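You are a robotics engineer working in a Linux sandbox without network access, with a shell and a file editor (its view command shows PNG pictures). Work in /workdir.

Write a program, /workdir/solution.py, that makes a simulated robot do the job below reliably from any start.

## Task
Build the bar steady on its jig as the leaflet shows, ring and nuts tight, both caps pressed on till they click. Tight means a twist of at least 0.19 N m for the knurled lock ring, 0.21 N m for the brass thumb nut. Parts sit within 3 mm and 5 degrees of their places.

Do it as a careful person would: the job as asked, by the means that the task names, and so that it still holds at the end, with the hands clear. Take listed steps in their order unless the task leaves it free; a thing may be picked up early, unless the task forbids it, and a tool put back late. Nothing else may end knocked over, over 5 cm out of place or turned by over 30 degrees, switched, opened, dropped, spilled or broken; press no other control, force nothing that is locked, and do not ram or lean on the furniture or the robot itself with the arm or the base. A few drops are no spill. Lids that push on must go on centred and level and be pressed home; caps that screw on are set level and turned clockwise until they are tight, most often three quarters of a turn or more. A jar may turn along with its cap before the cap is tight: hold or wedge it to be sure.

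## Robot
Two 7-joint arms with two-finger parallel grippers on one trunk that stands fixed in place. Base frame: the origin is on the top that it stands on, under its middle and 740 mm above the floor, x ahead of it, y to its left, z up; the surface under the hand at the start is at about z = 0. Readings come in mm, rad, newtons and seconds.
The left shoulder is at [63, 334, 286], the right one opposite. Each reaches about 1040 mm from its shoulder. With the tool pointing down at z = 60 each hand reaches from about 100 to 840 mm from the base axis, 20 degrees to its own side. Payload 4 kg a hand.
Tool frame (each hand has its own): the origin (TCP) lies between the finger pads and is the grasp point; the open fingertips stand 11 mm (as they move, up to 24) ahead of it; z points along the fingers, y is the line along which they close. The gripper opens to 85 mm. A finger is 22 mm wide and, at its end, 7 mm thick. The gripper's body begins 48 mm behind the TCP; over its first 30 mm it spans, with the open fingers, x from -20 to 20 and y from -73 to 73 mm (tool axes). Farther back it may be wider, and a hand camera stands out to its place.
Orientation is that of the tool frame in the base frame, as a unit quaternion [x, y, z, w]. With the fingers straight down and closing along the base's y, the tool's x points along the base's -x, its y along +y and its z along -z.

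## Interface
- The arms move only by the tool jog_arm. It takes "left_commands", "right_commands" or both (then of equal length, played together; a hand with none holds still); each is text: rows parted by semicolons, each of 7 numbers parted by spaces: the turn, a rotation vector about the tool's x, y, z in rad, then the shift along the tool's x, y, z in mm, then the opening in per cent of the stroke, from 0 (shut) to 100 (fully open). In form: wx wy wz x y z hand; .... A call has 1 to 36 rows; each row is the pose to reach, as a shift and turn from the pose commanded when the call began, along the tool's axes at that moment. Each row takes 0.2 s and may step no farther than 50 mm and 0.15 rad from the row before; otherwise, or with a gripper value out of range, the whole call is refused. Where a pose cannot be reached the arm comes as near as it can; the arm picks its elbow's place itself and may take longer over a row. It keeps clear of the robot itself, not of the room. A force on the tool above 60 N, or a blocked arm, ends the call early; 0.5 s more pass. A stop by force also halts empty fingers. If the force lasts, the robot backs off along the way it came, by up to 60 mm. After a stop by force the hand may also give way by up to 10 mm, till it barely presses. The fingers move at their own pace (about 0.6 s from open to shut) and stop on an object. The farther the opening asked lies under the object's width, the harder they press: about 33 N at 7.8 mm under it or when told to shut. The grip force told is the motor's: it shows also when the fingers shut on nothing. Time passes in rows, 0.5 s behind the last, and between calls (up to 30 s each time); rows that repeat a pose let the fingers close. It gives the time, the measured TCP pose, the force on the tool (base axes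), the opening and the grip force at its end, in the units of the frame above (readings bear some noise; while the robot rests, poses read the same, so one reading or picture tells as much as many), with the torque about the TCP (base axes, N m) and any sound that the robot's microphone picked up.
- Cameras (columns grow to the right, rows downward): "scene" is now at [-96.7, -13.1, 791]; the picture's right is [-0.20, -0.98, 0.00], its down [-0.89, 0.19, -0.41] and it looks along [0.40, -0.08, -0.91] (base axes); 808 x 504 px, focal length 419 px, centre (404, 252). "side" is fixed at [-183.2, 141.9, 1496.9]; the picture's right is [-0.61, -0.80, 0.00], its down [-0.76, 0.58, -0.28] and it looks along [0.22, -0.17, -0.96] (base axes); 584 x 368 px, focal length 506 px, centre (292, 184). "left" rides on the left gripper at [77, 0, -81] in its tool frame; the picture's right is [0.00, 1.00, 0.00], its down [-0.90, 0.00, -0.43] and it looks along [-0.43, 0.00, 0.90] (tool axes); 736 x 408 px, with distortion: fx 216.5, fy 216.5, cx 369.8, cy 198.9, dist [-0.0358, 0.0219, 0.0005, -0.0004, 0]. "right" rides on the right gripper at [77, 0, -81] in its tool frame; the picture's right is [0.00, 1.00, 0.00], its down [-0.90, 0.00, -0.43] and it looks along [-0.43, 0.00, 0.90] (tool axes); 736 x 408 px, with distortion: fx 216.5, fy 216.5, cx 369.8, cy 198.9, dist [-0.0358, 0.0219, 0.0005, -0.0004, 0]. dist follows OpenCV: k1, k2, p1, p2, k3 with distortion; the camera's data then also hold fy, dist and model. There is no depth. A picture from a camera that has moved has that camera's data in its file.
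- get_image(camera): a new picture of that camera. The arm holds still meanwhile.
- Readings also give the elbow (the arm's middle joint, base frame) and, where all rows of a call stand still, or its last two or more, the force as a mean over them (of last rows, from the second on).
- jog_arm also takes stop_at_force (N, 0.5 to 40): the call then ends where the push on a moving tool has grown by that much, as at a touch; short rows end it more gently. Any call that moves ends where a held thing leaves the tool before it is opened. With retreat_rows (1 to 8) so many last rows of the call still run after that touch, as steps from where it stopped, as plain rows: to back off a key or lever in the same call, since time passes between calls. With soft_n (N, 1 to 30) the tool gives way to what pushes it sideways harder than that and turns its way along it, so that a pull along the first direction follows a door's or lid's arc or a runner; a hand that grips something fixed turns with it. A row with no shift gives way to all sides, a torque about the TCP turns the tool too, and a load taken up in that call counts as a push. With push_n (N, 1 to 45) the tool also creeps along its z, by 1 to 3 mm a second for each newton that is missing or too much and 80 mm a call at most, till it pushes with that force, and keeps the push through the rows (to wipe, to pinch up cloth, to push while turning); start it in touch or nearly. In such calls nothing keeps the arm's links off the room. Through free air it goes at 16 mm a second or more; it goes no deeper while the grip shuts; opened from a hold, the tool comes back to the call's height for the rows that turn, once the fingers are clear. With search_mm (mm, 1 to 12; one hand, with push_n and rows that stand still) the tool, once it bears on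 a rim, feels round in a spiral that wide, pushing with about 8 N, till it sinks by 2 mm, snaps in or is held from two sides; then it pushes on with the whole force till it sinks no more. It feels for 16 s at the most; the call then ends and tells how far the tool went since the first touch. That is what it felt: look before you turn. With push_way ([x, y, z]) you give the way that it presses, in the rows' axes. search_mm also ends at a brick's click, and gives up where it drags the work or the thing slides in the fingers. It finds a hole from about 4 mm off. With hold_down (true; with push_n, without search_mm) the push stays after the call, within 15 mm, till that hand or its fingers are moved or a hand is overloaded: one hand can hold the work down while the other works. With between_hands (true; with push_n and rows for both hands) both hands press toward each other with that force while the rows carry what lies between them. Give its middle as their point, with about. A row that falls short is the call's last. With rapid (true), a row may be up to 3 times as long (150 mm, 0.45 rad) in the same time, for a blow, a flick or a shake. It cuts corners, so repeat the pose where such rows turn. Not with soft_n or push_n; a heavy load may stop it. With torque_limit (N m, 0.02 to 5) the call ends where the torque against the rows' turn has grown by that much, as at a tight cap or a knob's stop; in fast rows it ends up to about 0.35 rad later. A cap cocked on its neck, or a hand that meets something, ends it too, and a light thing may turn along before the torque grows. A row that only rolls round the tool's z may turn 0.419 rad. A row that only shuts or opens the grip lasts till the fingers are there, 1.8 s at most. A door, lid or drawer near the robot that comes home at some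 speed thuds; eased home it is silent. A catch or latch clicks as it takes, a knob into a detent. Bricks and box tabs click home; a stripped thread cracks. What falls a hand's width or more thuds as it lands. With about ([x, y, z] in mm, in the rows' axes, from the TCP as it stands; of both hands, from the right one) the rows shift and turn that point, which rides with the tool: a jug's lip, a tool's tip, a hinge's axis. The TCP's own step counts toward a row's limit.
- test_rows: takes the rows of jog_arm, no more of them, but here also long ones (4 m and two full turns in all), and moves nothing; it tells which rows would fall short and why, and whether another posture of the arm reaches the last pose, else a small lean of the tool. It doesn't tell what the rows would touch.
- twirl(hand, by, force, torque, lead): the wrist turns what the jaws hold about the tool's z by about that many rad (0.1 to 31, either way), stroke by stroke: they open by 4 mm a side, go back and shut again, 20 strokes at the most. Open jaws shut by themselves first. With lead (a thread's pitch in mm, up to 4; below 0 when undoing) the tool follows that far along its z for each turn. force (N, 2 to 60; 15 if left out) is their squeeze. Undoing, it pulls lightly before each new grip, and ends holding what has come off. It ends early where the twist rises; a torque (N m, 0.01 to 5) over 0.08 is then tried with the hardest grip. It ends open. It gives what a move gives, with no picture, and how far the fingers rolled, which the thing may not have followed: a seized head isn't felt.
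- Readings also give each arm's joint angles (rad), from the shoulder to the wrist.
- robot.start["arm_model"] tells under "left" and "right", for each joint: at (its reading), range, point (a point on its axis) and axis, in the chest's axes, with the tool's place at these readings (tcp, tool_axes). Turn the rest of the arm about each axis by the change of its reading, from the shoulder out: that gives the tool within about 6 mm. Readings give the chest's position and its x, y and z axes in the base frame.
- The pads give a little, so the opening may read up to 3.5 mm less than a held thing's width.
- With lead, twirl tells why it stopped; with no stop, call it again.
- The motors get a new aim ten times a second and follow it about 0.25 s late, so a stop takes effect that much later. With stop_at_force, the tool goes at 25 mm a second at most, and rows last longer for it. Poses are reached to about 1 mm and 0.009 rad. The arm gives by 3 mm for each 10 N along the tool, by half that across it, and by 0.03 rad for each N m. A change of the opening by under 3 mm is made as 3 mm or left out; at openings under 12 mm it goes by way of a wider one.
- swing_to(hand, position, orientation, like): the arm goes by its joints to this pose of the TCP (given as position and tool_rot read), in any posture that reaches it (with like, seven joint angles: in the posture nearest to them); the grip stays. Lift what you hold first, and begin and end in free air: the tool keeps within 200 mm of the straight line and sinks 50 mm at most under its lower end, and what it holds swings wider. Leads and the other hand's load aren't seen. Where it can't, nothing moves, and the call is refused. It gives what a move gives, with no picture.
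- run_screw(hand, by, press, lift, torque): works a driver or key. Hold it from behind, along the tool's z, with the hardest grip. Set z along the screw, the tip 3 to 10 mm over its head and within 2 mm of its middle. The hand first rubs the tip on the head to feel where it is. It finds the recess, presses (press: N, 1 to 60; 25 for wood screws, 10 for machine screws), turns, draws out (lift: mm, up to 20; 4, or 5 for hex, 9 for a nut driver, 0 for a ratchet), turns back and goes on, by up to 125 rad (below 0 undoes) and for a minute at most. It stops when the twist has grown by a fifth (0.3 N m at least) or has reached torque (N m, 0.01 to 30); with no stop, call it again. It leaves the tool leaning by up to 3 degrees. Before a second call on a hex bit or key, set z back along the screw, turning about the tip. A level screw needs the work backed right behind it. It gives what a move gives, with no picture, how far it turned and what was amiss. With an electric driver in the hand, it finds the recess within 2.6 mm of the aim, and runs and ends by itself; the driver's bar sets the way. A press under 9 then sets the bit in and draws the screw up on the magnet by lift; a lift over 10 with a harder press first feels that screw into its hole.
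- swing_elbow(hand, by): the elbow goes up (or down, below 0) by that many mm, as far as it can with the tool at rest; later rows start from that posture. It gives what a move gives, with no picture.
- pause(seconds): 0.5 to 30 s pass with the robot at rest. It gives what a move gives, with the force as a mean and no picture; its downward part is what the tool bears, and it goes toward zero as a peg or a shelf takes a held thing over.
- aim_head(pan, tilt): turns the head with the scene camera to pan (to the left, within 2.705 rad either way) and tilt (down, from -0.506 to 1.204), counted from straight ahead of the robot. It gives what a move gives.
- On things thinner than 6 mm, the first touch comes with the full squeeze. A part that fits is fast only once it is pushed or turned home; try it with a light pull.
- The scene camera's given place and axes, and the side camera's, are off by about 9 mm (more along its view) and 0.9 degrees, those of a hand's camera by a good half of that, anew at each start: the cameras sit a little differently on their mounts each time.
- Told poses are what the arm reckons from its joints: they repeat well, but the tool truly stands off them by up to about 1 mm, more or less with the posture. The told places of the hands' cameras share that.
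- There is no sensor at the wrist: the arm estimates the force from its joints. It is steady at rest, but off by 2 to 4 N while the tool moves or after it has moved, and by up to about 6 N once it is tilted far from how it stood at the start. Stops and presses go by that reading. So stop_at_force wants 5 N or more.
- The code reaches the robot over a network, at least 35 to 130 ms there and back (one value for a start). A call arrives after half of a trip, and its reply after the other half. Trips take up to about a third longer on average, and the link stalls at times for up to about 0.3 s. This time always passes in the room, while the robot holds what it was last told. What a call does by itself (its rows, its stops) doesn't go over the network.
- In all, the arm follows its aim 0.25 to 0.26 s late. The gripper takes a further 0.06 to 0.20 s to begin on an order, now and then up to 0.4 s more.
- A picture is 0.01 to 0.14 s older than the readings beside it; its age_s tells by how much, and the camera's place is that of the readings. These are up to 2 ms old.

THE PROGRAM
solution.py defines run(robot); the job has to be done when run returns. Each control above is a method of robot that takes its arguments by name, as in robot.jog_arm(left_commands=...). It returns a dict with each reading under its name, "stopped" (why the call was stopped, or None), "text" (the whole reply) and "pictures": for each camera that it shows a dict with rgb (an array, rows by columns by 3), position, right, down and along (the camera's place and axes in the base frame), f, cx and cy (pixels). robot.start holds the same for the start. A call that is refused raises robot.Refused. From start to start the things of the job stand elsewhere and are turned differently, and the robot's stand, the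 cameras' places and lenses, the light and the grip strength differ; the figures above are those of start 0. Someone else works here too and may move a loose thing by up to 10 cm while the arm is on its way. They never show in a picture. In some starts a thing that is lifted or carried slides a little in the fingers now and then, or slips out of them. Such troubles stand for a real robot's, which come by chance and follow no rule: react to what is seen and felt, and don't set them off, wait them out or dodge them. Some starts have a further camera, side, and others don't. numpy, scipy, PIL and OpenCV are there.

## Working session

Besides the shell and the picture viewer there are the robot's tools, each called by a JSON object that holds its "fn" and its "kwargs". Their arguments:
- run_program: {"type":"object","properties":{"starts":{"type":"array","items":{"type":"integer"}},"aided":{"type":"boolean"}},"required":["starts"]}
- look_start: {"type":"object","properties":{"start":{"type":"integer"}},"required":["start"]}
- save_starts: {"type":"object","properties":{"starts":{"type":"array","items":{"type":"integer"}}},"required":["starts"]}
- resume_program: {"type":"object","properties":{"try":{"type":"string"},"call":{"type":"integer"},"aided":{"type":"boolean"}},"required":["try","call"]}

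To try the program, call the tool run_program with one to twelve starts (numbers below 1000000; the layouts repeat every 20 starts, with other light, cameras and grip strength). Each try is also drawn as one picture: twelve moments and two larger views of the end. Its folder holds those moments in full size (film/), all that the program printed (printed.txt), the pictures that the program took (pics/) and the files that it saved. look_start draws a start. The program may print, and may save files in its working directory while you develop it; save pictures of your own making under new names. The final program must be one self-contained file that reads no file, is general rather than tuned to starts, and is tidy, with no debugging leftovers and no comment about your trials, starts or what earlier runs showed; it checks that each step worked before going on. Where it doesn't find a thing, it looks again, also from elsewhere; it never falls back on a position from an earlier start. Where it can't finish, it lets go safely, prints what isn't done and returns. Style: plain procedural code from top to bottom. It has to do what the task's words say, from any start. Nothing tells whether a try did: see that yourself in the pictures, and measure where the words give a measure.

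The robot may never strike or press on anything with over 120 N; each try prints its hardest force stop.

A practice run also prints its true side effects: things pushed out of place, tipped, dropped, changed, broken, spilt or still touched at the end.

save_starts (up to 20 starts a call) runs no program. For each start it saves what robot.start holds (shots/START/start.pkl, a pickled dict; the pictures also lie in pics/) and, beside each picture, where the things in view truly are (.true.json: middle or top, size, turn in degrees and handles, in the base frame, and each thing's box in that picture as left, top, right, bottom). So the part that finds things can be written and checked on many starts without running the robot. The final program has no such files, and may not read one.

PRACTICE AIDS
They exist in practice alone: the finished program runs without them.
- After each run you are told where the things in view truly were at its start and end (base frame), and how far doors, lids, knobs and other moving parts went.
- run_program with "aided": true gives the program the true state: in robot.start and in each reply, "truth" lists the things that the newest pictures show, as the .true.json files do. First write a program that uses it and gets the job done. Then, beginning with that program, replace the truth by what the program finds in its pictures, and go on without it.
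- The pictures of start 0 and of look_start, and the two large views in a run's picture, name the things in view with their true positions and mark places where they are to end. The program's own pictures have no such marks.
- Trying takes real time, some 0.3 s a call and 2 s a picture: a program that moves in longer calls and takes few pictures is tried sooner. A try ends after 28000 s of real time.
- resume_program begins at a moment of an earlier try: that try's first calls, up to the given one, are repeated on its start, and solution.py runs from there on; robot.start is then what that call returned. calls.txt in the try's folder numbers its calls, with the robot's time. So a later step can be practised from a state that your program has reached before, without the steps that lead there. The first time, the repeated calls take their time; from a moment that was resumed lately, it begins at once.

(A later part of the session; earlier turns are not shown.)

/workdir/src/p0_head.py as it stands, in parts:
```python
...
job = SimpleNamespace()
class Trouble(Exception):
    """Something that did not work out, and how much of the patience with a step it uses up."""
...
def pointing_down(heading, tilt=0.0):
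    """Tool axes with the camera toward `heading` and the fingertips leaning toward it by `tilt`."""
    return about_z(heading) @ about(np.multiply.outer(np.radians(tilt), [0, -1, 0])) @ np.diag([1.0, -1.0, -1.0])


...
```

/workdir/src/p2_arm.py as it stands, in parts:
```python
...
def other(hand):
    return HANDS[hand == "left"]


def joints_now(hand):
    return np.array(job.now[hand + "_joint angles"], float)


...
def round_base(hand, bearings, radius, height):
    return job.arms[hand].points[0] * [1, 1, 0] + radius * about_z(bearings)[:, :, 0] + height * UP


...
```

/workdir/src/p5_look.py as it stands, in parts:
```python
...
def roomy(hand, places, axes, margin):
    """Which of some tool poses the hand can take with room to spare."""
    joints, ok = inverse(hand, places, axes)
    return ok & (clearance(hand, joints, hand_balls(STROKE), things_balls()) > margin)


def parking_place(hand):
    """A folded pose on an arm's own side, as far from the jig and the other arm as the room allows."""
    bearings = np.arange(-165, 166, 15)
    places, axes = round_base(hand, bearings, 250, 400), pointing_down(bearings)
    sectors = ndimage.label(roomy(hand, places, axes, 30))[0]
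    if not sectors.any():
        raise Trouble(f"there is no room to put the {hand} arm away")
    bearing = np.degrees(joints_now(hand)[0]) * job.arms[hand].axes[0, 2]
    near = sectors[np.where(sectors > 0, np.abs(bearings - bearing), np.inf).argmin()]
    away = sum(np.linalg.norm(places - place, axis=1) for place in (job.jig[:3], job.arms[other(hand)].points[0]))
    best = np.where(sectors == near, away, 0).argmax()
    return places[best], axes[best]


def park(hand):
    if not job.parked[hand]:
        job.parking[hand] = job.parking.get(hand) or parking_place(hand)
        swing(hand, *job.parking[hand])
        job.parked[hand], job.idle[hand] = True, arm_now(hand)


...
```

```bash
cd /workdir; cat src/p7_fit.py src/p8_run.py; cat dev/rec.py dev/m_full.py dev/build.sh
```

```text
# ---------------------------------------------------------------- putting parts on

def step_of(kind, place, heading, entry, seat, lead=0.0, share=0.0):
    """A part's final pose on the jig, the height at which its foot meets the work and at which it is let go, its
    thread's lead, and the least share of its outline that shows once it is on (0: it is out of sight)."""
    return SimpleNamespace(kind=kind, pose=np.array([*place, heading], float), entry=entry, seat=seat, lead=lead,
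                           share=share, clicks=kind.endswith("cap"), in_bore=kind in ("bearing", "spacer"))


STEPS = [
    step_of("sleeve", 12 * UP, 0, 34, 12, share=0.4),
    step_of("housing", 12 * UP, 0, 82, 12, share=0.5),
    step_of("bearing", 20 * UP, 0, 82, 57),
    step_of("spacer", 32 * UP, 0, 82, 57),
    step_of("bearing", 44 * UP, 0, 82, 57, share=0.45),
    step_of("lock ring", 57 * UP, 0, 82, 61, lead=1.5, share=0.55),
    *[step_of("link", about_z(turn) @ (STUD + PILLAR) / 2 + 22 * UP, turn + 90, 36, 22, share=0.7) for turn in ARM_HEADINGS],
    *[step_of("nut", about_z(turn) @ STUD + 30 * UP, 0, 36, 36, lead=1.25, share=0.55) for turn in ARM_HEADINGS],
    step_of("red cap", NIPPLE + 30 * UP, 0, 38, 30, share=0.3),
    step_of("yellow cap", 74 * UP, 0, 82, 74, share=0.55),
]


def place_of(step, jig, height=None):
    """A step's final pose, or the one at a height over it. Parts on the housing follow its turn between the pins."""
    pose = np.array([*step.pose[:2], step.pose[2] if height is None else height, step.pose[3]])
    return on_pose(jig, on_pose(np.array([0, 0, 0, job.housing_turn]), pose))


def placings_for(step, hands=HANDS):
    """The holds in which a step's part can be put on, the easiest first."""
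    seated = thing_at(step.kind, place_of(step, job.jig, step.seat))
    holds = [hold for hand in hands for hold in holds_on(hand, seated, things_balls(), play=12)]
    if step.lead:
        holds = [hold for hold in holds if with_stroke(hold, holds) >= 30]
    if not holds:
        raise Trouble(f"no hand gets to the place of the {step.kind}", PATIENCE)
    return sorted(holds, key=lambda hold: hold.cost)


def with_stroke(hold, holds):
    """Notes and returns how far a hand can turn clockwise from a hold; a short stroke makes the hold dearer."""
    def can_turn(by):
        return any(then.hand == hold.hand and abs(wrapped(hold.heading - by - then.heading)) < 1
                   and abs(abs(then.roll - hold.roll) - np.radians(by)) < 0.5 and abs(then.roll) < 2.75 for then in holds)

    hold.stroke = 0
    while hold.stroke < 165 and can_turn(hold.stroke + 15):
        hold.stroke += 15
    hold.cost += (165 - hold.stroke) / 20
    return hold.stroke


def jig_in(view, thing):
    """The jig's pose as a hand's picture shows it round what is built and round one more part."""
    bare = without(view, all_clouds(job.built + [thing]))
    jig, share = fit_pose(bare, jig_outline(), job.jig, (2, 2, 2, 0.5), (3, 2, 1.5))
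    return jig if share > 0.4 else job.jig


def measure(hand):
    """Measures in one picture how far the held part has slid in the fingers; returns the jig's pose in that picture."""
    view = picture(hand)
    slide, share = shift_in_fingers(view, job.held.kind, held_pose(), -UP, axes_now(hand)[:, 1], -3, 12)
    if share > 0.35 and abs(slide) > 1.2:
        job.held.origin[2] += slide
    jig = jig_in(view, thing_at(job.held.kind, held_pose()))
    trace("measure", job.held.kind, slide=slide, share=share, jig=jig - job.jig)
    return jig


def tool_for(hold, seat, height):
    """The tool's place and axes, much as in a hold, that bring the held part over its seat with its foot at a height."""
    period = KINDS[job.held.kind].period
    axes = pointing_down(hold.heading + (wrapped(seat[3] - hold.heading - job.held.turn, period) if period else 0))
    return np.array([*seat[:2], height]) - axes @ job.held.origin, axes


def push(hand, force, **extras):
    return jog(hand, [[0] * 6] * 3, push_n=force, **extras)


def put_on(step, hold):
    """Brings the held part over its place and lowers it to its seat, feeling for the way in where it meets a rim."""
    hand, kind, period = hold.hand, step.kind, KINDS[step.kind].period

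    def is_home():
        trace("touch", kind, miss=held_pose()[:3] - seat[:3], sounds=job.sounds)
        be_sure_of_hold()
        return "snap" in job.sounds if step.clicks else held_pose()[2] < seat[2] + 2.5 and apart(held_pose(), seat) < 5

    seat = place_of(step, job.jig, step.seat)
    go(hand, with_room(hand, tool_for(hold, seat, step.entry + 25)[0], hold.place + BACK * UP, hold.axes), hold.axes)
    job.low = hand, hold.place + BACK * UP
    for turn in (0, 2.5, -2.5) if period == 360 else (0, 0):
        move(hand, *tool_for(hold, seat, step.entry + 17), step=25)
        be_sure_of_hold()
        seat, job.sounds = place_of(step, measure(hand), step.seat) + [0, 0, 0, turn], ""
        move(hand, *tool_for(hold, seat, step.entry + 5))
        be_sure_of_hold()
        if feel_to(hand, *tool_for(hold, seat, seat[2] - 5)) < 1.5 and step.lead:
            raise Trouble(f"the {kind} does not meet its thread", 2)
        if is_home():
            return
        on_pins = period == 360 and held_pose()[2] < seat[2] + 9 and held_pose()[2] > seat[2] + 4.5
        for extras in ({},) if on_pins else ({}, {"search_mm": 4}):
            push(hand, 16 if step.clicks else 11, **extras)
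            if is_home():
                return
        move(hand, place_now(hand) + (step.entry + 8 - held_pose()[2]) * UP, axes_now(hand), step=10)
    raise Trouble(f"the {kind} does not go on", 2)


def reach_for(step, hold):
    """Brings the fingers to a part that is at its place already, as if they had just put it there."""
    hand, part = hold.hand, KINDS[step.kind]
    go(hand, hold.place + BACK * UP, hold.axes)
    set_opening(hand, part.width + hold.play)
    job.low = hand, hold.place + BACK * UP
    feel_to(hand, hold.place, hold.axes)
    if step.lead:
        set_opening(hand, 0)
        note_hold(hold, thing_at(step.kind, place_of(step, job.jig, step.seat)))
        be_sure_of_hold()


def roll(hand, angle, sink=0.0, parts=1, rows=1):
    """Turns the tool clockwise about its axis while it sinks, in parts of some rows or more.

    Returns the mean of the twists that it reads after the parts.
    """
    shares = np.linspace(0, 1 / parts, max(int(abs(angle) / parts / 0.41) + 1, rows) + 1)[1:]
    path = [[0, 0, share * angle, 0, 0, share * sink] for share in shares]
    return np.mean([jog(hand, path)[hand + "_moment"][2] for _ in range(parts)])


def screw_on(step, hold):
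    """Runs the held part down its thread stroke by stroke, and then tightens it with slow strokes in which the
    fingers slip on it with their hardest grip. The twist is told from that of the open fingers on their way back."""
    hand, stroke, travel = hold.hand, np.radians(hold.stroke), step.seat - step.pose[2]
    middle, sink = np.array([*held_pose()[:2], place_now(hand)[2]]), step.lead * stroke / (2 * np.pi)
    job.astray = place_of(step, job.jig)[:3]

    def grip_anew(depth, parts):
        let_go(hand, 11)
        free = roll(hand, -stroke, parts=parts)
        move(hand, middle - min(depth, travel) * UP, hold.axes)
        set_opening(hand, 0)
        if not has_hold(hand, step.kind):
            let_go(hand, PLAY)
            raise Trouble(f"the {step.kind} is gone from its thread", 2)
        return free

    for depth in np.arange(0, travel + 0.6 * step.lead, sink):
        if depth:
            grip_anew(depth, 1)
        roll(hand, stroke, sink * (depth < travel))
    twists = []
    while len(twists) < 10:
        free = grip_anew(travel, 8)
        twists.append(roll(hand, stroke, parts=8, rows=9) - free)
        slipping = 0.04 + 0.0032 * job.now[hand + "_finger_force"]
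        trace("twist", step.kind, twist=twists[-1], slipping=slipping)
        if (len(twists) >= 2 and min(twists[-2:]) > 0.33) or (len(twists) >= 4 and np.mean(twists[-4:]) > slipping):
            job.astray = None
            return
    let_go(hand, 11)
    raise Trouble(f"the {step.kind} does not get tight", 4)


def tamp(step, hand):
    """Makes sure with the fingertips that a part let go in the housing's bore has gone down below its rim."""
    move(hand, place_now(hand) + 24 * UP, axes_now(hand))
    set_opening(hand, 36)
    rim = np.array([*place_now(hand)[:2], HOUSING_TOP + fingertip(36)])
    feel_to(hand, rim - 3 * UP, axes_now(hand))
    trace("tamp", step.kind, miss=place_now(hand)[2] - rim[2])
    if place_now(hand)[2] > rim[2] + 2.5:
        push(hand, 15)
        trace("tamp", step.kind, miss=place_now(hand)[2] - rim[2])
    if place_now(hand)[2] > rim[2] + 2.5:
        job.astray = place_of(step, job.jig, step.seat)[:3]
        raise Trouble(f"the {step.kind} sticks in the housing's mouth", 3)


def is_at_place(thing, step, above):
    """Whether a part stands at its step's place, at most so much too high."""
    wanted, period = place_of(step, job.jig), KINDS[step.kind].period
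    return (not thing.lean and apart(thing.pose, wanted) < 4 and thing.pose[2] < wanted[2] + above
            and (not period or abs(wrapped(thing.pose[3] - wanted[3], period)) < 4))


def check(step, hand):
    """Looks at a part that has been put on, in doubt from several sides, and notes it as built."""
    view, part = picture(hand), KINDS[step.kind]
    jig = jig_in(view, thing_at(step.kind, place_of(step, job.jig)))
    wanted = place_of(step, jig)
    pose, share = fit_pose(view, part.outline, wanted, (2, 2, 2, 2 if part.period else 1e-3), (2, 2, 1.5))
    trace("check", step.kind, miss=pose - wanted, share=share)
    if step.share and (share < step.share or apart(pose, wanted) > 2.5 or pose[2] > wanted[2] + 2):
        thing = examine(step.kind, wanted[:3] + part.high / 2 * UP)
        if not thing or not is_at_place(thing, step, 3.5):
            job.astray = wanted[:3]
            raise Trouble(f"the {step.kind} does not sit right", 2)
    elif step.kind == "housing":
        job.housing_turn = np.clip(pose[3] - jig[3], -1.5, 1.5)
    job.built.append(thing_at(step.kind, place_of(step, job.jig)))


def has_got_on(step):
    """After a mishap: looks for the part, and tells whether it has come to rest at its place."""
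    place, job.astray = job.astray, None
    job.dropped.add(step.kind)
    thing = look_round(step.kind, place)
    if thing is None:
        return step.in_bore and apart(place, job.jig) < 15
    if step.clicks or not is_at_place(thing, step, step.seat - step.pose[2] + 3.5):
        return False
    forget(thing)
    return True


def do_step(step):
    placings, seat = placings_for(step), place_of(step, job.jig, step.seat)
    if job.astray is not None and has_got_on(step):
        hold = placings[0]
        reach_for(step, hold)
    else:
        fetch(step.kind, seat, placings)
        period = KINDS[step.kind].period
        hold = next((hold for hold in placings_for(step, [job.held.hand])
                     if not period or abs(wrapped(hold.heading + job.held.turn - seat[3], period)) < 10), None)
        if hold is None:
            raise Trouble(f"the {step.kind} is not held as its place needs")
        put_on(step, hold)
    if step.lead:
        screw_on(step, hold)
    let_go(hold.hand, 11)
    if step.in_bore:
        tamp(step, hold.hand)
    draw_back(place_now(hold.hand) + 70 * UP)
    check(step, hold.hand)


# ---------------------------------------------------------------- the job

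def begin(robot):
    start = robot.start
    chest, chest_axes = np.array(start["chest position"], float), np.array(start["chest axes"], float)
    vars(job).update(
        robot=robot, now=start, sounds="", chance=np.random.default_rng(0), arms={}, parking={}, housing_turn=0.0,
        loose=[], built=[], failed=[], dropped=set(), examined=[], rest=np.zeros((0, 4)), held=None, low=None,
        astray=None, bare=np.zeros(BENCH.shape[:2], bool), unseen=np.ones(BENCH.shape[:2], bool),
        parked=dict.fromkeys(HANDS, False), opening=dict.fromkeys(HANDS, STROKE),
        fix=dict.fromkeys(HANDS + ("scene",), np.zeros(7)))
    for hand in HANDS:
        model = {name: np.array(value, float) for name, value in start["arm_model"][hand].items()}
        job.arms[hand] = SimpleNamespace(at=model["at"], range=model["range"], points=model["point"] @ chest_axes + chest,
                                         axes=model["axis"] @ chest_axes, tcp=model["tcp"] @ chest_axes + chest,
                                         tool_axes=(model["tool_axes"] @ chest_axes).T)
    job.idle = {hand: arm_now(hand) for hand in HANDS}


def clear_up():
    """After a mishap: draws the hand back from the work, and sets down what it still holds."""
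    if job.held and not has_hold(job.held.hand, job.held.kind):
        job.astray = held_pose()[:3]
        let_go(job.held.hand, KINDS[job.held.kind].width)
    if job.low:
        draw_back()
    if job.held:
        set_down([job.held.hand])


def with_retries(step):
    patience = PATIENCE
    while True:
        try:
            clear_up()
            return do_step(step)
        except Trouble as trouble:
            patience -= trouble.weight
            if patience <= 0:
                raise
            print(f"{trouble}; trying again")


def run(robot):
    begin(robot)
    try:
        find_workplace()
        calibrate()
        for step in STEPS:
            with_retries(step)
    except (Trouble, robot.Refused) as trouble:
        print(f"Stopped: {trouble}. Not done:", ", ".join(step.kind for step in STEPS[len(job.built):]))
    for hand in HANDS * hasattr(job, "jig"):
        with suppress(Trouble, robot.Refused):
            clear_up()
            park(hand)


# ================================================================ DEV
import pickle, time
np.set_printoptions(precision=2, suppress=True, linewidth=200)
NAMES={'bronze sleeve':'sleeve','blue steady housing':'housing','ball bearing':'bearing','black spacer ring':'spacer','short link':'link','knurled lock ring':'lock ring','brass thumb nut':'nut','yellow dust cap':'yellow cap','red grease cap':'red cap'}
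def true_thing(t):
    k=NAMES[t['name']]; p=np.array([*t['centre'][:2],t['foot_top_z'][0],t['yaw']],float)
    if k=='housing':
        p[3]+=90; p[:3]=from_frame(p,[-12,0,0])
    return thing_at(k,p)
class Rec:
    def __init__(s, robot):
        s.r=robot; s.start=robot.start; s.Refused=robot.Refused; s.n=0; s.k=0; s.tag=''; s.truth=robot.start.get('truth'); s.log=open('log.txt','w'); s.t=0
        s.keep(robot.start,'start')
    def keep(s,r,tag):
        for cam,p in r.get('pictures',{}).items():
            q=dict(p); q['png']=cv2.imencode('.png',q.pop('rgb'))[1]
            now=getattr(job,'now',r)
            pickle.dump(dict(cam=cam,pic=q,truth=r.get('truth'),tag=tag,call=s.n,now={k:v for k,v in now.items() if k not in('pictures','text','truth','arm_model')},
                 jig=getattr(job,'jig',None),leaflet=getattr(job,'leaflet',None),fix=dict(getattr(job,'fix',{})),state={k:getattr(job,k,None) for k in ('held','built','loose','housing_turn')}),open('p%03d.pkl'%s.k,'wb')); s.k+=1
    def __getattr__(s,name):
        def call(**kw):
            t0=time.time()
            try: r=getattr(s.r,name)(**kw)
            except s.Refused as e:
                s.log.write('%d %s REFUSED %s %s\n'%(s.n,name,kw,e)); s.log.flush(); print('REFUSED',name,e); raise
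            s.n+=1
            if 'truth' in r and r.get('pictures'): s.truth=r['truth']
            if name in('get_image','aim_head'): s.keep(r,s.tag)
            h=kw.get('hand') or ('left' if 'left_commands' in kw else 'right')
            line='%d %s %s'%(s.n,name,{k:v for k,v in kw.items() if 'commands' not in k and k not in('like','orientation','position')})
            if name=='get_image': line+=' p%03d %s'%(s.k-1,s.tag)
            elif name=='test_rows': line+=' '+r['text'][:200]
            elif h+'_position' in r:
                line+=' %s t%.1f %s F%s M%s w%.1f g%.0f j%s'%(h[0],r['time'],r[h+'_position'],r[h+'_ft_force'],r[h+'_moment'],r[h+'_width'],r[h+'_finger_force'],np.array(r[h+'_joint angles']))
                if 'like' in kw: line+=' dj %.2f dp %.1f'%(np.abs(np.array(kw['like'])-r[h+'_joint angles']).max(),np.linalg.norm(np.array(kw['position'])-r[h+'_position']))
                ex={k[:70]:(v[:160] if isinstance(v,str) else v) for k,v in r.items() if not k.startswith(('left_','right_','chest','head','left j','right j')) and k not in ('time','text','truth','pictures') and v is not None}
                if ex: line+=' '+str(ex)
            s.log.write(line+' [%.1f]\n'%(time.time()-t0)); s.log.flush()
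            return r
        return call
def trace(what,kind='',**kw):
    line='## %s %s '%(what,kind)+' '.join('%s=%s'%(k,np.round(v,2) if not isinstance(v,str) else v) for k,v in kw.items())
    job.robot.log.write(line+'\n'); job.robot.log.flush()
def tagged(name):
    f=globals()[name]
    def g(*a,**k):
        old=job.robot.tag; job.robot.tag=name+' '+' '.join(x if isinstance(x,str) else getattr(x,'kind','') for x in a)
        job.robot.log.write('>> '+job.robot.tag+' '+' '.join('%s h%.0f t%.0f c%.1f s%s'%(x.hand,x.heading,x.tilt,x.cost,getattr(x,'stroke','')) for x in a if hasattr(x,'cost'))+'\n')
        try: return f(*a,**k)
        except Trouble as e:
            job.robot.log.write('!! %s: %s\n'%(name,e)); raise
        finally: job.robot.tag=old
    globals()[name]=g
for n in ('calibrate','look_for','come_close','pick_up','set_down','put_on','measure','check','screw_on','do_step'): tagged(n)
real_run=run
def run(robot):
    rb=Rec(robot)
    try: real_run(rb)
    finally:
        if hasattr(job,'now'): print('built',len(job.built),'t',job.now['time'],'calls',rb.n)
#!/bin/bash
# build.sh [main]  -> solution.py
cd /workdir
if [ -z "$1" ]; then cat src/p*.py > solution.py; else cat src/p*.py dev/rec.py dev/$1.py > solution.py; fi
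python3 -m py_compile solution.py && wc -l solution.py
```

```bash
cd /workdir; cat dev/t_plan.py; cat dev/lib.py; cat dev/lg.sh; cat dev/t_truth.py; cat dev/show.py
```

```text
exec(open('dev/lib.py').read())
def trace(*a,**k): pass
class Fake:
    class Refused(Exception): pass
    def __init__(s,st): s.start=st; s.n=0; s.paths=[]
    def put(s,hand,p,R,j,w=None):
        r=dict(job.now); r[hand+'_position']=list(p); r[hand+'_tool_rot']=Rotation.from_matrix(R).as_quat(); r[hand+'_joint angles']=list(j); r['stopped']=None
        if w is not None: r[hand+'_width']=w
        return r
    def swing_to(s,hand,position,orientation,like):
        s.n+=1
        if job.held:
            J=np.linspace(joints_now(hand),like,int(np.abs(joints_now(hand)-like).max()/0.04)+2); _,_,P,A=forward(hand,J)
            s.paths+=list((P+A@job.held.origin)[:,2])
        return s.put(hand,position,Rotation.from_quat(orientation).as_matrix(),like)
    def test_rows(s,**k): return {'text':''}
    def jog_arm(s,**k):
        hand='left' if 'left_commands' in k else 'right'; row=np.array(k[hand+'_commands'].split(';')[-1].split(),float)
        p=place_now(hand)+axes_now(hand)@row[3:6]; R=axes_now(hand)@about(row[:3]); j=inverse(hand,p[None],R[None])[0][0]
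        return s.put(hand,p,R,j,row[6]*STROKE/100 or KINDS[job.cur].width)
def seen_again(hand,thing): return thing
def shift_in_fingers(*a): return 0,1
def picture(c): return None
def measure(h): return job.jig
def screw_on(step,hold): job.notes.append('s%d'%hold.stroke)
def tamp(*a): pass
def check(step,hand): job.built.append(thing_at(step.kind,place_of(step,job.jig)))
def put_on(step,hold):
    hand=hold.hand; seat=place_of(step,job.jig,step.seat)
    go(hand, with_room(hand, tool_for(hold, seat, step.entry + 25)[0], hold.place + BACK * UP, hold.axes), hold.axes)
    job.low = hand, hold.place + BACK * UP; move(hand,*tool_for(hold,seat,seat[2])); job.notes.append('%s%.0f'%(hand[0].upper(),hold.cost))
_pu=pick_up
def pick_up(hold,thing): job.notes.append('%s%d'%(hold.hand[0],hold.tilt)); _pu(hold,thing)
def look_for(kind): raise Trouble('gone '+kind,99)
J=pickle.load(open('tmp/jigs.pkl','rb'))
def scene(s):
    st=pickle.load(open(f'shots/{s}/start.pkl','rb')); rb=Fake(st); begin(rb); job.jig,job.leaflet=J[s]; job.notes=[]
    T={}
    for f in glob.glob(f'shots/{s}/pics/*.true.json'):
        for t in json.load(open(f))['things']:
            if t['name'] in NAMES: T[(t['name'],tuple(t['centre']))]=t
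    job.loose=[true_thing(t) for t in T.values()]
    for t in job.loose: t.pose[2]=round(t.pose[2])
    for h in HANDS: park(h)
    S=bench_spots(); B=np.vstack([things_balls(),MAST[:13],*[arm_now(h)[:3] for h in HANDS]])
    job.bare=((apart(S[:,None],B[None])-B[:,3]).min(1)>6)&(level_at(S)==0)&(room_gap(with_radius(S+30*UP,0))>10)&(apart(S,np.zeros(2))<750)
    job.bare=job.bare.reshape(BENCH.shape[:2]); return rb
if __name__=='__main__':
  for s in map(int,sys.argv[1:]):
    rb=scene(s); t0=time.time(); out=[]; Z=[]
    for step in STEPS:
        job.cur=step.kind; job.notes=[]; rb.paths=[]
        try: do_step(step)
        except Trouble as e:
            job.notes.append('!!'+str(e)); job.held=job.low=None; check(step,None)
        out.append(step.kind[:3]+':'+'.'.join(job.notes)+('^%d'%max(rb.paths) if rb.paths and max(rb.paths)>135 else '')); Z+=rb.paths
    print(s,' '.join(out),'| z',np.percentile(Z,[25,50,75,95]).round(),rb.n,'%.0fs'%(time.time()-t0),flush=True)
import pickle,json,time,sys,glob,os
exec(''.join(open(f).read() for f in sorted(glob.glob('/workdir/src/p*.py'))))
exec(open('/workdir/dev/rec.py').read())
sys.path.insert(0,'/workdir/dev'); from mont import mont
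def loadp(f):
    d=pickle.load(open(f,'rb')); d['pic']['rgb']=cv2.imdecode(d['pic']['png'],1); d['file']=f; return d
def allp(pat,tag=''):
    out=[]
    for f in sorted(glob.glob(pat)):
        d=pickle.load(open(f,'rb'))
        if d['tag'].startswith(tag): out.append(loadp(f))
    return out
def crop(im,c,r=60,k=2):
    x,y=int(c[0]),int(c[1]); p=cv2.copyMakeBorder(im,r,r,r,r,cv2.BORDER_CONSTANT)
    x=np.clip(x,0,im.shape[1]-1); y=np.clip(y,0,im.shape[0]-1)
    return cv2.resize(p[y:y+2*r,x:x+2*r],None,fx=k,fy=k,interpolation=cv2.INTER_CUBIC)
def setup(d):
    s=int(d['file'].split('start')[1].split('/')[0])
    st=pickle.load(open(f'/workdir/shots/{s%20}/start.pkl','rb'))
    if not hasattr(job,'arms'): begin(SimpleNamespace(start=st))
    job.now=d['now']; job.jig=d['jig']; job.leaflet=d['leaflet']
def mkview(d,fix=None):
    setup(d); v=view_of(d['pic'],fix); add_plain_layers(v)
    return without(v,own_hand(d['cam'])) if d['cam'] in HANDS else v
def calib(run,show=False):
    out={}
    for h in HANDS:
        D=[d for d in allp(run+'/p*.pkl','jig') if d['cam']==h]
        V=[mkview(d) for d in D]; R=[find_jig(v,d['jig']) for v,d in zip(V,D)]
        ok=[k for k,r in enumerate(R) if r[1]>0.5]
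        if not ok: continue
        fix,jig,share=fit_camera([V[k] for k in ok],[R[k][0] for k in ok]); out[h]=(fix,jig)
        if show: print(run,h,np.array([r[1] for r in R]),'fix',np.degrees(fix[:3]),fix[3:6],'%.4f'%fix[6],'jig',jig,'%.2f'%share)
    return out
def restore(d):
    v=mkview(d,d['fix'][d['cam']]); st=dict(d['state']); job.fix=d['fix']
    for k in ('built','loose'): st[k]=[t if hasattr(t,'lean') else thing_at(t.kind,t.pose) for t in st[k] or []]
    vars(job).update(st); return v
def rs(x): return str(np.round(x,1)).replace('  ',' ')
#!/bin/bash
# lg.sh run from to : compact log lines by call number
awk -v a=$2 -v b=$3 '/^[0-9]+ /{n=$1} n>=a && n<=b' runs/$1/log.txt | sed "s/ j\[[^]]*\]//; s/{'hand': '[a-z]*'}//; s/jog_arm {}/jog/; s/, /,/g; s/dj .*dp [0-9.]*//; s/ \[[0-9.]*\]$//; s/the force on the tool changed.*//" | cut -c1-${4:-200}
exec(open('dev/lib.py').read())
# history of true poses (only changes)
last={}
for f in sorted(glob.glob('runs/'+sys.argv[1]+'/p*.pkl')):
    d=pickle.load(open(f,'rb'))
    for t in d['truth'] or []:
        if len(sys.argv)>2 and sys.argv[2] not in t['name']: continue
        k=(t['name'],tuple(t['centre']),t['tilt'])
        if k not in last: print(f[-8:-4],d['call'],d['tag'],t['name'],t['centre'],'tilt',t['tilt'],'yaw',t['yaw'],t['foot_top_z'])
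        last[k]=1
# show.py run pNNN pNNN ... : montage of the pictures (full) ; option -c crop around image centre-ish
exec(open('dev/lib.py').read())
run=sys.argv[1]; ims=[]
k=float(os.environ.get('K',1)); box=os.environ.get('BOX')
for n in sys.argv[2:]:
    d=loadp('runs/%s/p%03d.pkl'%(run,int(n))); im=d['pic']['rgb']
    if box: x0,y0,x1,y1=map(int,box.split(',')); im=im[y0:y1,x0:x1]
    im=cv2.resize(im,None,fx=k,fy=k,interpolation=cv2.INTER_CUBIC); cv2.putText(im,'%s %s %s'%(n,d['cam'],d['tag']),(2,12),0,0.45,(255,255,0)); ims.append(im)
mont(ims,'tmp/a.png',cols=int(os.environ.get('C',2)))
```

```bash
cd /workdir; python3 - <<'E'
import re
s=open('src/p5_look.py').read()
old=s[s.index('def parking_place'):s.index('def park(hand)')]
new='''def parking_place(hand):
    """A pose on an arm's own side, as far from the jig and the other arm as the room allows."""
    bearings, radii = np.meshgrid(np.arange(-165, 166, 15), [250, 360])
    places, axes = round_base(hand, bearings.ravel(), radii.reshape(-1, 1), 400), pointing_down(bearings.ravel())
    sectors = ndimage.label(roomy(hand, places, axes, 30).reshape(radii.shape))[0].ravel()
    if not sectors.any():
        raise Trouble(f"there is no room to put the {hand} arm away")
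    bearing = np.degrees(joints_now(hand)[0]) * job.arms[hand].axes[0, 2]
    near = sectors[np.where(sectors > 0, np.abs(bearings.ravel() - bearing), np.inf).argmin()]
    away = sum(np.linalg.norm(places - place, axis=1) for place in (job.jig[:3], job.arms[other(hand)].points[0]))
    best = np.where(sectors == near, away, 0).argmax()
    return places[best], axes[best]


'''
s=s.replace(old,new); open('src/p5_look.py','w').write(s)
E
(python3 dev/t_plan.py 18 15 0 1 2 3 4 5 6 7 > tmp/pl1.txt 2>&1 &) ; python3 dev/t_plan.py 13 8 9 10 11 12 14 16 17 19; sleep 20; cat tmp/pl1.txt
```

```text
13 sle:l0.L0 hou:l0.L2 bea:r0.R3 spa:l0.L3 bea:l0.L3 loc:r15.l0.L2.s165^366 lin:l0.L2 lin:l0.r0.R3^368 lin:l-15.l0.L3 nut:r0.R2.s165 nut:r0.R2.s165 nut:l0.L2.s165 red:r-15.l0.L2^297 yel:r0.R2 | z [ 78. 174. 279. 347.] 104 22s
8 sle:l-15.l0.L0 hou:l0.L2 bea:r0.R3 spa:r0.R3 bea:l0.L3 loc:r0.R2.s165 lin:r0.R2 lin:r0.l0.L2 lin:r0.R2 nut:l15.l0.L2.s165 nut:r-30.r0.R2.s165 nut:l-30.l0.L2.s165 red:l0.L2 yel:r0.R2 | z [ 60.  69.  80. 110.] 94 13s
9 sle:l0.L0 hou:l0.L2 bea:l0.L3 spa:r0.R3 bea:r0.R3 loc:r0.R2.s165 lin:r0.R2 lin:r0.l0.L2 lin:r0.l0.L2 nut:r0.R2.s165 nut:r0.R2.s165 nut:r-30.l0.L2.s165 red:l0.L2 yel:r-15.r0.R2 | z [ 66.  79.  93. 115.] 92 11s
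10 sle:r0.R0 hou:l0.L2^137 bea:r0.R3 spa:r0.R3 bea:r15.r0.R3 loc:l0.L2.s165 lin:r0.R2 lin:r0.R3 lin:r0.R2 nut:l0.L2.s165 nut:r0.R2.s165 nut:l0.L2.s165 red:l0.L2 yel:r0.R2 | z [ 64.  73.  97. 116.] 78 10s
11 sle:l0.L0 hou:l0.L2 bea:r0.R3 spa:r0.R3 bea:l0.L3 loc:r-30.l0.L2.s165^139 lin:r-15.r0.R2 lin:r-15.l0.L2 lin:r-15.r0.R2 nut:r0.R2.s165 nut:r0.R2.s165 nut:r0.l0.L2.s165 red:l0.L2 yel:r0.R2 | z [ 65.  80.  99. 116.] 102 14s
12 sle:r0.R0 hou:r0.R2 bea:r0.R3 spa:r0.R3 bea:l0.L3 loc:l-30.r0.R2.s165 lin:l0.L2 lin:r0.R2 lin:l15.r0.R2 nut:r0.R2.s165 nut:r0.R2.s165 nut:r-15.r0.R2.s165 red:l0.L2 yel:r0.R2 | z [ 64.  72.  85. 113.] 93 11s
14 sle:l0.L0 hou:l0.L2 bea:r0.R3 spa:r0.R3 bea:l0.L3 loc:r0.R2.s165 lin:r0.R2 lin:r0.R3 lin:r0.R2 nut:r0.R2.s165 nut:r0.R2.s165 nut:l15.r0.R2.s165 red:l0.L2 yel:l-15.r0.R2 | z [ 63.  69.  88. 114.] 85 10s
16 sle:l0.L0 hou:l0.L2 bea:r0.R3 spa:l0.L3 bea:l0.L3 loc:r0.R2.s165 lin:l0.L2 lin:l0.L3 lin:r-15.r0.R2 nut:r0.R2.s165 nut:l0.L2.s165 nut:l15.l0.L2.s165 red:r0.R2 yel:r0.R2 | z [ 64.  74.  91. 111.] 79 9s
17 sle:r0.R0 hou:l0.L2^137 bea:r0.R3 spa:r0.R3 bea:r0.R3 loc:l0.L2.s165 lin:r0.R2 lin:r0.R3 lin:r0.R2 nut:r0.R2.s165 nut:l15.r0.R2.s165 nut:r-15.r0.R2.s165 red:r0.R2 yel:r0.R2 | z [ 62.  70.  92. 116.] 73 10s
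19 sle:l0.L0 hou:l0.L2 bea:l0.L3 spa:r0.R3 bea:l15.r0.R3 loc:l0.L2.s165 lin:r0.R2 lin:r0.R3 lin:r0.R2 nut:r0.R2.s165 nut:l0.L3.s165 nut:r-30.l0.L2.s165 red:r-30.l0.L2 yel:r0.R2 | z [ 63.  72.  91. 112.] 99 12s
18 sle:l0.r0.R0^345 hou:l-15.r0.R2^273 bea:r0.R3 spa:l0.r0.R3 bea:r0.R3 loc:r-15.r0.R2.s165 lin:r0.R2 lin:r0.R3 lin:l0.L2 nut:l0.L2.s165 nut:l0.r0.R2.s165 nut:l0.r0.R2.s165 red:l0.r0.R2 yel:l15.r0.R2 | z [ 63.  79. 113. 270.] 125 18s
15 sle:l0.r0.R0 hou:l0.r0.R2^263 bea:r0.R3^138 spa:l-30.r0.R3^241 bea:l0.r0.R3^137 loc:l-30.r0.R2.s150^362 lin:r0.R2 lin:!!no hand gets to the place of the link lin:r0.R2 nut:r0.R3.s165 nut:!!no hand gets to the place of the nut nut:r15.r0.R3.s165 red:!!no hand gets to the place of the red cap yel:l0.r0.R2^163 | z [ 68.  87. 133. 242.] 104 16s
0 sle:r0.R0 hou:l0.L2 bea:r-15.l0.L3 spa:l0.L3 bea:r-30.l0.L3 loc:l0.L2.s165 lin:r-15.r0.R2 lin:r-15.r0.R3 lin:r-15.r0.R2 nut:l0.L2.s165 nut:r0.R2.s165 nut:l0.L2.s165 red:r0.R2 yel:r0.R2 | z [ 63.  74.  96. 113.] 108 12s
1 sle:l0.L0 hou:l0.L2 bea:r0.R3 spa:r0.R3 bea:l-30.r0.R3 loc:l15.r0.R2.s165 lin:r0.R2 lin:r0.R3 lin:r0.l0.L2 nut:r0.R2.s165 nut:r0.R2.s165 nut:!!gone nut red:r0.R2 yel:l0.L2 | z [ 62.  71.  88. 108.] 88 11s
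2 sle:l0.L0 hou:r0.R2 bea:r0.R3 spa:r0.R3 bea:r15.l0.L3 loc:l0.L2.s165 lin:r0.R2 lin:l0.L3 lin:r0.R2 nut:r0.R2.s165 nut:r0.R2.s165 nut:r-15.r0.R2.s165 red:l0.L2 yel:l15.r0.R2 | z [ 64.  70.  82. 116.] 78 11s
3 sle:l0.L0 hou:r0.R2 bea:l0.L3 spa:r0.R3 bea:r0.R3 loc:l0.L2.s165 lin:r0.R2 lin:l0.L3 lin:r0.R2 nut:l0.L2.s165 nut:r0.R2.s165 nut:r-15.r0.R2.s165 red:l0.L2 yel:l0.L2 | z [ 63.  74.  91. 114.] 91 9s
4 sle:r0.R0 hou:r0.R2 bea:r-15.r0.R3 spa:r0.R3 bea:l-30.l0.L3 loc:l15.l0.L2.s165 lin:r0.R2 lin:r0.l0.L3 lin:r0.l0.L2 nut:r0.R2.s165 nut:l-15.r0.R2.s165 nut:r-42.l0.L2.s165 red:l0.L2 yel:r0.R2 | z [ 62.  69.  83. 110.] 104 14s
5 sle:l0.L0 hou:l0.L2^135 bea:l0.L3 spa:r0.R3 bea:l0.L3 loc:r-15.l0.L2.s165 lin:r0.R2 lin:r0.l0.L3 lin:r0.l0.L2^144 nut:r0.R2.s165 nut:l-15.r0.R2.s165 nut:l-30.l0.L2.s165 red:r0.l0.L2 yel:r0.R2 | z [ 60.  69.  84. 117.] 124 15s
6 sle:r0.R0 hou:l0.L2 bea:r0.R3 spa:r15.r0.R3 bea:r-15.r0.R3 loc:r0.R2.s165 lin:r0.R2 lin:l0.L2 lin:r0.R2 nut:r0.R2.s165 nut:l0.L2.s165 nut:r-42.l0.L2.s165 red:r0.R2 yel:r0.R2 | z [ 63.  72.  89. 110.] 86 10s
7 sle:r-30.l0.L0 hou:r0.R2 bea:r0.R3 spa:r-15.r0.R3 bea:l0.L3 loc:r0.R2.s165 lin:r0.R2 lin:r0.R2 lin:r0.R2 nut:l0.L2.s165 nut:l0.L2.s165 nut:l0.L2.s165 red:l0.L2 yel:r0.R2 | z [ 63.  73.  94. 114.] 75 9s
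```

```bash
cd /workdir; sed -i "s/for n in ('calibrate','look_for','come_close','pick_up','set_down','put_on','measure','check','screw_on','do_step')/for n in ('calibrate','look_for','come_close','pick_up','set_down','put_on','measure','check','screw_on','do_step','examine','look_round','has_got_on','reach_for','is_upside_down','look_from_above')/" dev/m_full.py; tail -8 dev/m_full.py; dev/build.sh m_full; python3 -m pyflakes solution.py 2>&1 | head; ls runs | tail -5
```

```text
    globals()[name]=g
for n in ('calibrate','look_for','come_close','pick_up','set_down','put_on','measure','check','screw_on','do_step','examine','look_round','has_got_on','reach_for','is_upside_down','look_from_above'): tagged(n)
real_run=run
def run(robot):
    rb=Rec(robot)
    try: real_run(rb)
    finally:
        if hasattr(job,'now'): print('built',len(job.built),'t',job.now['time'],'calls',rb.n)
1911 solution.py
python3.13: No module named pyflakes
020_start8
020_start9
021_start10
021_start6
021_start7
```

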